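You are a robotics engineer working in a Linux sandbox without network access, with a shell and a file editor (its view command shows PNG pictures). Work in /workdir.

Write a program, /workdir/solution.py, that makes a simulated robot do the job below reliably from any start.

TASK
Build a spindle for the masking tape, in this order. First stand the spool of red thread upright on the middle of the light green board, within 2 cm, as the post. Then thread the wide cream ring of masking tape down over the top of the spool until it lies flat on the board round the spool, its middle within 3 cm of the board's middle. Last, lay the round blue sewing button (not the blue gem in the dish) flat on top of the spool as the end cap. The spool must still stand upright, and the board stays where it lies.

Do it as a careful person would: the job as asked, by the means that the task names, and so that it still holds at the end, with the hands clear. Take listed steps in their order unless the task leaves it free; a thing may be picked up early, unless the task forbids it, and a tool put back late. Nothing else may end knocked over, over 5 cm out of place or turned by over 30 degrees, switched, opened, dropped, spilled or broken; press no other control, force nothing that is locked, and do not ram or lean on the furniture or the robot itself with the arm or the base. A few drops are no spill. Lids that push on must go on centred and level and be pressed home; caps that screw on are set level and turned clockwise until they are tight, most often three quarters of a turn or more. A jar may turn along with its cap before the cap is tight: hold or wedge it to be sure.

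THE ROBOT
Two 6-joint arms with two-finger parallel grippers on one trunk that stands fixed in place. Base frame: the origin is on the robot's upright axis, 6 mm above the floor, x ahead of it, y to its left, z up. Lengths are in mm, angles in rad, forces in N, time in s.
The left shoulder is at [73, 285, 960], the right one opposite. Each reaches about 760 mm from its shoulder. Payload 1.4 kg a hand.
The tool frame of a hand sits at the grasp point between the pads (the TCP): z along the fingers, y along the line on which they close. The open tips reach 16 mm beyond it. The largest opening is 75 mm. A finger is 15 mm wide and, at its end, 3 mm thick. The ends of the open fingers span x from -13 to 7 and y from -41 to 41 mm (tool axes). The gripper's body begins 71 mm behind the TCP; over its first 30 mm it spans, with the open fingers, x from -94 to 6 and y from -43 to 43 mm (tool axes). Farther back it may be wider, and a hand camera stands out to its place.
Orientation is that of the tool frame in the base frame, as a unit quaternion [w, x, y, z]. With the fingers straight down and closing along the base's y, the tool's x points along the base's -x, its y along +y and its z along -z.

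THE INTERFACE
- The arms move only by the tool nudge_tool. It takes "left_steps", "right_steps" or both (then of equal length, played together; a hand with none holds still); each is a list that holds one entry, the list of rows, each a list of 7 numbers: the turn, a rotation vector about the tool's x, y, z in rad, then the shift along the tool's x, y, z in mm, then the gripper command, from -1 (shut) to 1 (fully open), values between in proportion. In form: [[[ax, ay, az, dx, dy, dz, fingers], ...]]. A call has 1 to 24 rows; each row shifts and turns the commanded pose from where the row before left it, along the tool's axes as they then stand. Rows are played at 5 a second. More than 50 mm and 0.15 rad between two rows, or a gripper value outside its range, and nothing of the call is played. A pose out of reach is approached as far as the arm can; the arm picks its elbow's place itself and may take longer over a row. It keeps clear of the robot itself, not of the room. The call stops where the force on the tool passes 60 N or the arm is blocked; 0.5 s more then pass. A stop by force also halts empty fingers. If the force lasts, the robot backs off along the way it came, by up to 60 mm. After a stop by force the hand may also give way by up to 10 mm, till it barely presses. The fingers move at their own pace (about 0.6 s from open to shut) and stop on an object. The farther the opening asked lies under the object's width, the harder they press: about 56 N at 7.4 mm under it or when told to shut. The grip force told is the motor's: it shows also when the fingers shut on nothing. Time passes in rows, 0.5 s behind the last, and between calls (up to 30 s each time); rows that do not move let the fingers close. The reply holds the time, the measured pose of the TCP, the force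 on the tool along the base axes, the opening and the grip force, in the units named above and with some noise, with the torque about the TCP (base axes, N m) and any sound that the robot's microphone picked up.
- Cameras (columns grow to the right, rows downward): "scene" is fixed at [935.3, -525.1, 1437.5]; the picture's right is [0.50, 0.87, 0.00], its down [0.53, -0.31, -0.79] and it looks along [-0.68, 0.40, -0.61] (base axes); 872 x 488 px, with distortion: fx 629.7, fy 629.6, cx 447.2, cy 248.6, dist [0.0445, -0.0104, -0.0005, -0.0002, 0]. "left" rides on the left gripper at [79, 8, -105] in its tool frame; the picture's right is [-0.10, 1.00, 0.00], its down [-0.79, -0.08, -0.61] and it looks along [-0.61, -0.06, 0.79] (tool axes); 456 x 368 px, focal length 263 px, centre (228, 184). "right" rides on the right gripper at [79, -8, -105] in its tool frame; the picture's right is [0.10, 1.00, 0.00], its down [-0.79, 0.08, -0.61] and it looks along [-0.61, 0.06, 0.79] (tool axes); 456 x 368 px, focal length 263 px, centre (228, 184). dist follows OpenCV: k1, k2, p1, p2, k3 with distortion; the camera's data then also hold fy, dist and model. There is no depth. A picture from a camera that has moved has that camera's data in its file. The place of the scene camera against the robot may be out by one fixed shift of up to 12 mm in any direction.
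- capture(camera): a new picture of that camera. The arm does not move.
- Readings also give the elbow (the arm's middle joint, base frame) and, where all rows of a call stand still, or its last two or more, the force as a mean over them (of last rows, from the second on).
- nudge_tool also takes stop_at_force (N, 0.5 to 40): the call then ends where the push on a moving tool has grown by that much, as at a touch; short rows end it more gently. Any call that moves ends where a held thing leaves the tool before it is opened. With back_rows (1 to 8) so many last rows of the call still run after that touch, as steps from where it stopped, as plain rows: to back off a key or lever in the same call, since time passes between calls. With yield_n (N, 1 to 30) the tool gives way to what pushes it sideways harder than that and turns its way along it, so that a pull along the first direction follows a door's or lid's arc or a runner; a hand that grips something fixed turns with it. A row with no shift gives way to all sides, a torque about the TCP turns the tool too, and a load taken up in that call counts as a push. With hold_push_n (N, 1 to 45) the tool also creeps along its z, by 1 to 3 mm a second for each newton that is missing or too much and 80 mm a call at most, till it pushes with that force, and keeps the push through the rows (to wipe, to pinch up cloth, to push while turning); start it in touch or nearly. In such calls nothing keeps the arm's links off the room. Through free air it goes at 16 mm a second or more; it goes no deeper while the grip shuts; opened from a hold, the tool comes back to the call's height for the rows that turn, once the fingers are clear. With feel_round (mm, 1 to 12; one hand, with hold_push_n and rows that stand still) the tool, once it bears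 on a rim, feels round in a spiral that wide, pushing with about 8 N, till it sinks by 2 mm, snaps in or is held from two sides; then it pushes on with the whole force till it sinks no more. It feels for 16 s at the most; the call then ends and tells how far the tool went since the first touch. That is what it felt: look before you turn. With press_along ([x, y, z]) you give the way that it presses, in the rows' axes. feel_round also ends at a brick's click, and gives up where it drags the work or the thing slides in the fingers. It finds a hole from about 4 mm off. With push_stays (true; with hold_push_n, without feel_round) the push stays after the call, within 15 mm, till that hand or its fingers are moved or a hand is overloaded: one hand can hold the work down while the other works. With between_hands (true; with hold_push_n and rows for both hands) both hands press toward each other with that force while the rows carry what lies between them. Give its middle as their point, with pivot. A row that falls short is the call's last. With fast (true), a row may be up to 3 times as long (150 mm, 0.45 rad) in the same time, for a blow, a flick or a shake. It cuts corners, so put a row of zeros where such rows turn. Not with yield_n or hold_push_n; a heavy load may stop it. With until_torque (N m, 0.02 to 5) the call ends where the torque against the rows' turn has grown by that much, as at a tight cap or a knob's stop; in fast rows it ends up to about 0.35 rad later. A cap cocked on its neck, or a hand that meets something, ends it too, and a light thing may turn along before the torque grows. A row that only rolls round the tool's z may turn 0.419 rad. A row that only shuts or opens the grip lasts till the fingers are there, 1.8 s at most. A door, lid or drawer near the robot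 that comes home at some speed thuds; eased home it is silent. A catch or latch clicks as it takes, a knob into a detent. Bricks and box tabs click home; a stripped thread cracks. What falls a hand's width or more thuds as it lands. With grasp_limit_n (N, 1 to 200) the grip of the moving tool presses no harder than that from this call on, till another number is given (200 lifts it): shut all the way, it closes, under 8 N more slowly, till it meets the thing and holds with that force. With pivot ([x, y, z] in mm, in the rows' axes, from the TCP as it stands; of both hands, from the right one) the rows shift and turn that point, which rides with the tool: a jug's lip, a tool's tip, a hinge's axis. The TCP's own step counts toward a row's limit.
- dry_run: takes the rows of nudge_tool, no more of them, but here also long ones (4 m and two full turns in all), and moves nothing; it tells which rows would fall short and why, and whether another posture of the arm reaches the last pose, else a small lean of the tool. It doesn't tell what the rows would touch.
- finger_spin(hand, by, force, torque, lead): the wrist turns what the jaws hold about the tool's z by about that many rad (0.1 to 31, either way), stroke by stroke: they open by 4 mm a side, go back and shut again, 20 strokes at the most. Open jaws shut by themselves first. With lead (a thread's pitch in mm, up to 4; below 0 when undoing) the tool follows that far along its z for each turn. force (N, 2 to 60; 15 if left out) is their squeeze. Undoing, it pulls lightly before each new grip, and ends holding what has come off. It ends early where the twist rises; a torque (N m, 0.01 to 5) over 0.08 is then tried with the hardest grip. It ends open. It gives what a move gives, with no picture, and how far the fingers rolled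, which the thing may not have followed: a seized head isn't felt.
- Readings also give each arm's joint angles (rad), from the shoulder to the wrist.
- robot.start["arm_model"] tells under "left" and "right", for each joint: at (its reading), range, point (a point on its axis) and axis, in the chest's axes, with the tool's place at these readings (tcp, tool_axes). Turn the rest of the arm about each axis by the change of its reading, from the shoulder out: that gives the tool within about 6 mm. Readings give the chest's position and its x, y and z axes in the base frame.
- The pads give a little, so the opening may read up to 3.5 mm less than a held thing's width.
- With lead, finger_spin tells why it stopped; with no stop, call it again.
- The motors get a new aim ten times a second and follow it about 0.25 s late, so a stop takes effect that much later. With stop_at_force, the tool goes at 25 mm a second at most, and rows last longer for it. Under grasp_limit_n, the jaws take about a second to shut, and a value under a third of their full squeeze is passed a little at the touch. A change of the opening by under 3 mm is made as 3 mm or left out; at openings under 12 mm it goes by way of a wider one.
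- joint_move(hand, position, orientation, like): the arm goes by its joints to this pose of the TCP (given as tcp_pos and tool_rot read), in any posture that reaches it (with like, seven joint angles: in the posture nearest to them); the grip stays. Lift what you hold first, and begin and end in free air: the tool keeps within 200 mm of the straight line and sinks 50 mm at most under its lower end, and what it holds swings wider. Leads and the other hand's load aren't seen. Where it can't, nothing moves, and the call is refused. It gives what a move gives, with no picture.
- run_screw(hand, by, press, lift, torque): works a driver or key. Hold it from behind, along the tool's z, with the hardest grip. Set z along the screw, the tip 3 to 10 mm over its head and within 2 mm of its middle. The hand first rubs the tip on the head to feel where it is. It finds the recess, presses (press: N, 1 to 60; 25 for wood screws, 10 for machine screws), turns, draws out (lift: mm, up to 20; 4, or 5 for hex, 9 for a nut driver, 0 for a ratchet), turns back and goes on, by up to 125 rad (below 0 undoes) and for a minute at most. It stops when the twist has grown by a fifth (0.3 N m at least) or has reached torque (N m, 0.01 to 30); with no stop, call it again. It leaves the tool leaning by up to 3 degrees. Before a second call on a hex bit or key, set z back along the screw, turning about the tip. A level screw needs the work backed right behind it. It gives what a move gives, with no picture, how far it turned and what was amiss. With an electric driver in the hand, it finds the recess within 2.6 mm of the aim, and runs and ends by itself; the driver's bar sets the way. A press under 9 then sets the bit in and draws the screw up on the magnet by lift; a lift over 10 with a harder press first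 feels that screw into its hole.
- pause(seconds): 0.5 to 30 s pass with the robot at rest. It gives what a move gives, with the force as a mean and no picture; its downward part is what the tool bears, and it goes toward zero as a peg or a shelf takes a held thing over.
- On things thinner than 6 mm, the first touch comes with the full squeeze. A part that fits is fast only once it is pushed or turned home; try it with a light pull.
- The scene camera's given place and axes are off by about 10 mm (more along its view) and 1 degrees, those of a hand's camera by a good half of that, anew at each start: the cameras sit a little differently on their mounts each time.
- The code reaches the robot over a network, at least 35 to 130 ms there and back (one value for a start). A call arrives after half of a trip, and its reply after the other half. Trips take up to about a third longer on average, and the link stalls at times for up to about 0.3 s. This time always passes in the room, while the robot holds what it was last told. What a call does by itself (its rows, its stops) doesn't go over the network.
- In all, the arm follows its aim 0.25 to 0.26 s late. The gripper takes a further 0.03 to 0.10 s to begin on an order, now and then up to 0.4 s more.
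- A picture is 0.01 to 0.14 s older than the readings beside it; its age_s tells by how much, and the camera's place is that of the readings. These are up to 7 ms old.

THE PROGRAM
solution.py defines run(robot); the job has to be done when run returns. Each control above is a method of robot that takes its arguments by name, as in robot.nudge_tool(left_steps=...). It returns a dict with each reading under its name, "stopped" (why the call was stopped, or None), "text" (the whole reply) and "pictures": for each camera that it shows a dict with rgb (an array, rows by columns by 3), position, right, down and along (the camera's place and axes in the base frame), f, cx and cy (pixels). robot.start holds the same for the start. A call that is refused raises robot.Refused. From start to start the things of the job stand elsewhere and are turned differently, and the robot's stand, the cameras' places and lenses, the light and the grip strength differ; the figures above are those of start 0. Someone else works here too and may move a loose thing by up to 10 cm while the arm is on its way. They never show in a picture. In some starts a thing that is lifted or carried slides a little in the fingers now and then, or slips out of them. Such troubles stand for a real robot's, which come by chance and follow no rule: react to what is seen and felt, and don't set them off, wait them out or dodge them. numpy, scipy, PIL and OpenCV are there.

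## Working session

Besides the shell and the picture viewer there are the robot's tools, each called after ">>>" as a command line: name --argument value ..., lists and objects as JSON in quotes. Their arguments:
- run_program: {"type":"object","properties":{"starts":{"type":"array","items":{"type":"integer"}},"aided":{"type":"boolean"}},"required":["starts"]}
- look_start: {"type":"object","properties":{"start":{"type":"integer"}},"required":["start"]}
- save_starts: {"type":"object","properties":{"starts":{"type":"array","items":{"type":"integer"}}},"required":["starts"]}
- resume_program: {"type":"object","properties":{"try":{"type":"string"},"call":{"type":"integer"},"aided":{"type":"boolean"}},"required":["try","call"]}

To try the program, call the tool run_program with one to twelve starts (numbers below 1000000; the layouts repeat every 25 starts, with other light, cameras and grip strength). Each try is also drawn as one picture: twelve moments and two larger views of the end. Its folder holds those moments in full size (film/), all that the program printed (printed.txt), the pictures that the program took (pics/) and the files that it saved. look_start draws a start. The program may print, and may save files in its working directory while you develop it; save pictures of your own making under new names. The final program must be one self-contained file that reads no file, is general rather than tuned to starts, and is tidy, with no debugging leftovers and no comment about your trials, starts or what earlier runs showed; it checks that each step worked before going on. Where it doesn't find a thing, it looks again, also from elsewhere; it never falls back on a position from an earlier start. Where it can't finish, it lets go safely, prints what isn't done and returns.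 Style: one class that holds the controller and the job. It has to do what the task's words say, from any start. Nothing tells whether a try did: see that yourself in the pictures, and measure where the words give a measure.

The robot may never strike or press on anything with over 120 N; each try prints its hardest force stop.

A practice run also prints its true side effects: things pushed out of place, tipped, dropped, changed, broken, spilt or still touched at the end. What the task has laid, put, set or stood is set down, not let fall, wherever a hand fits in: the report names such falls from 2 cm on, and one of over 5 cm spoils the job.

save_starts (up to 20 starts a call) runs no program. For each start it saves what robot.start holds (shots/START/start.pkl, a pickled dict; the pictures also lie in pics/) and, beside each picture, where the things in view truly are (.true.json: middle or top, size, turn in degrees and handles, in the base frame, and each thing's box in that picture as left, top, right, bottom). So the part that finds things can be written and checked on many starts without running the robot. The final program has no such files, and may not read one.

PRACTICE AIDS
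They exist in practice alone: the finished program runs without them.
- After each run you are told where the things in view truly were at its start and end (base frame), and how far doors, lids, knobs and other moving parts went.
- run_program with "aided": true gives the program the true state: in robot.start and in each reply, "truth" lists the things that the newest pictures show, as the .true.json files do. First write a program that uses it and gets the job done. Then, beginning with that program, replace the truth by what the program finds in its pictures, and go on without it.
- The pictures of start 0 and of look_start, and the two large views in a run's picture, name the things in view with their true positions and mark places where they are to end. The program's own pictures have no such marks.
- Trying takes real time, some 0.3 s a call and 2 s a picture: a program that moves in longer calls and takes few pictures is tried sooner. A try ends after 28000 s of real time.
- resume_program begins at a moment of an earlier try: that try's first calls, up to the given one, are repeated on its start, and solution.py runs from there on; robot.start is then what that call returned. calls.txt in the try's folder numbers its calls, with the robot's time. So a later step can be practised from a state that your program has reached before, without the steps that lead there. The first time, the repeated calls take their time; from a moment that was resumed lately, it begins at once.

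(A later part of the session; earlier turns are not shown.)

View /tmp/m.png

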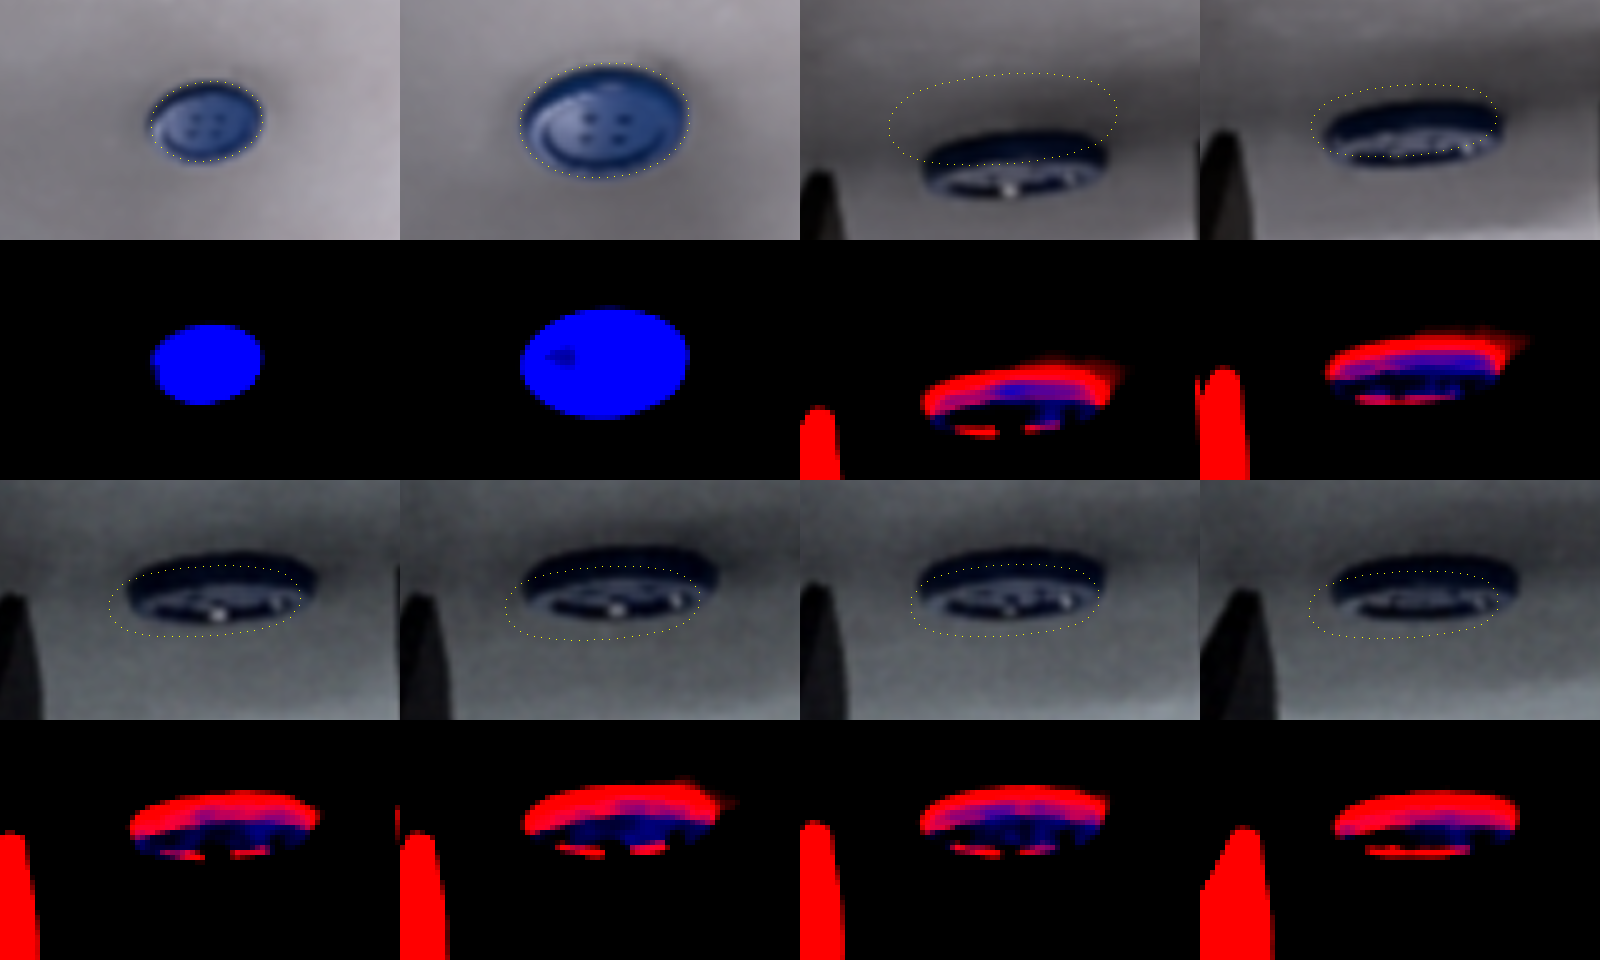

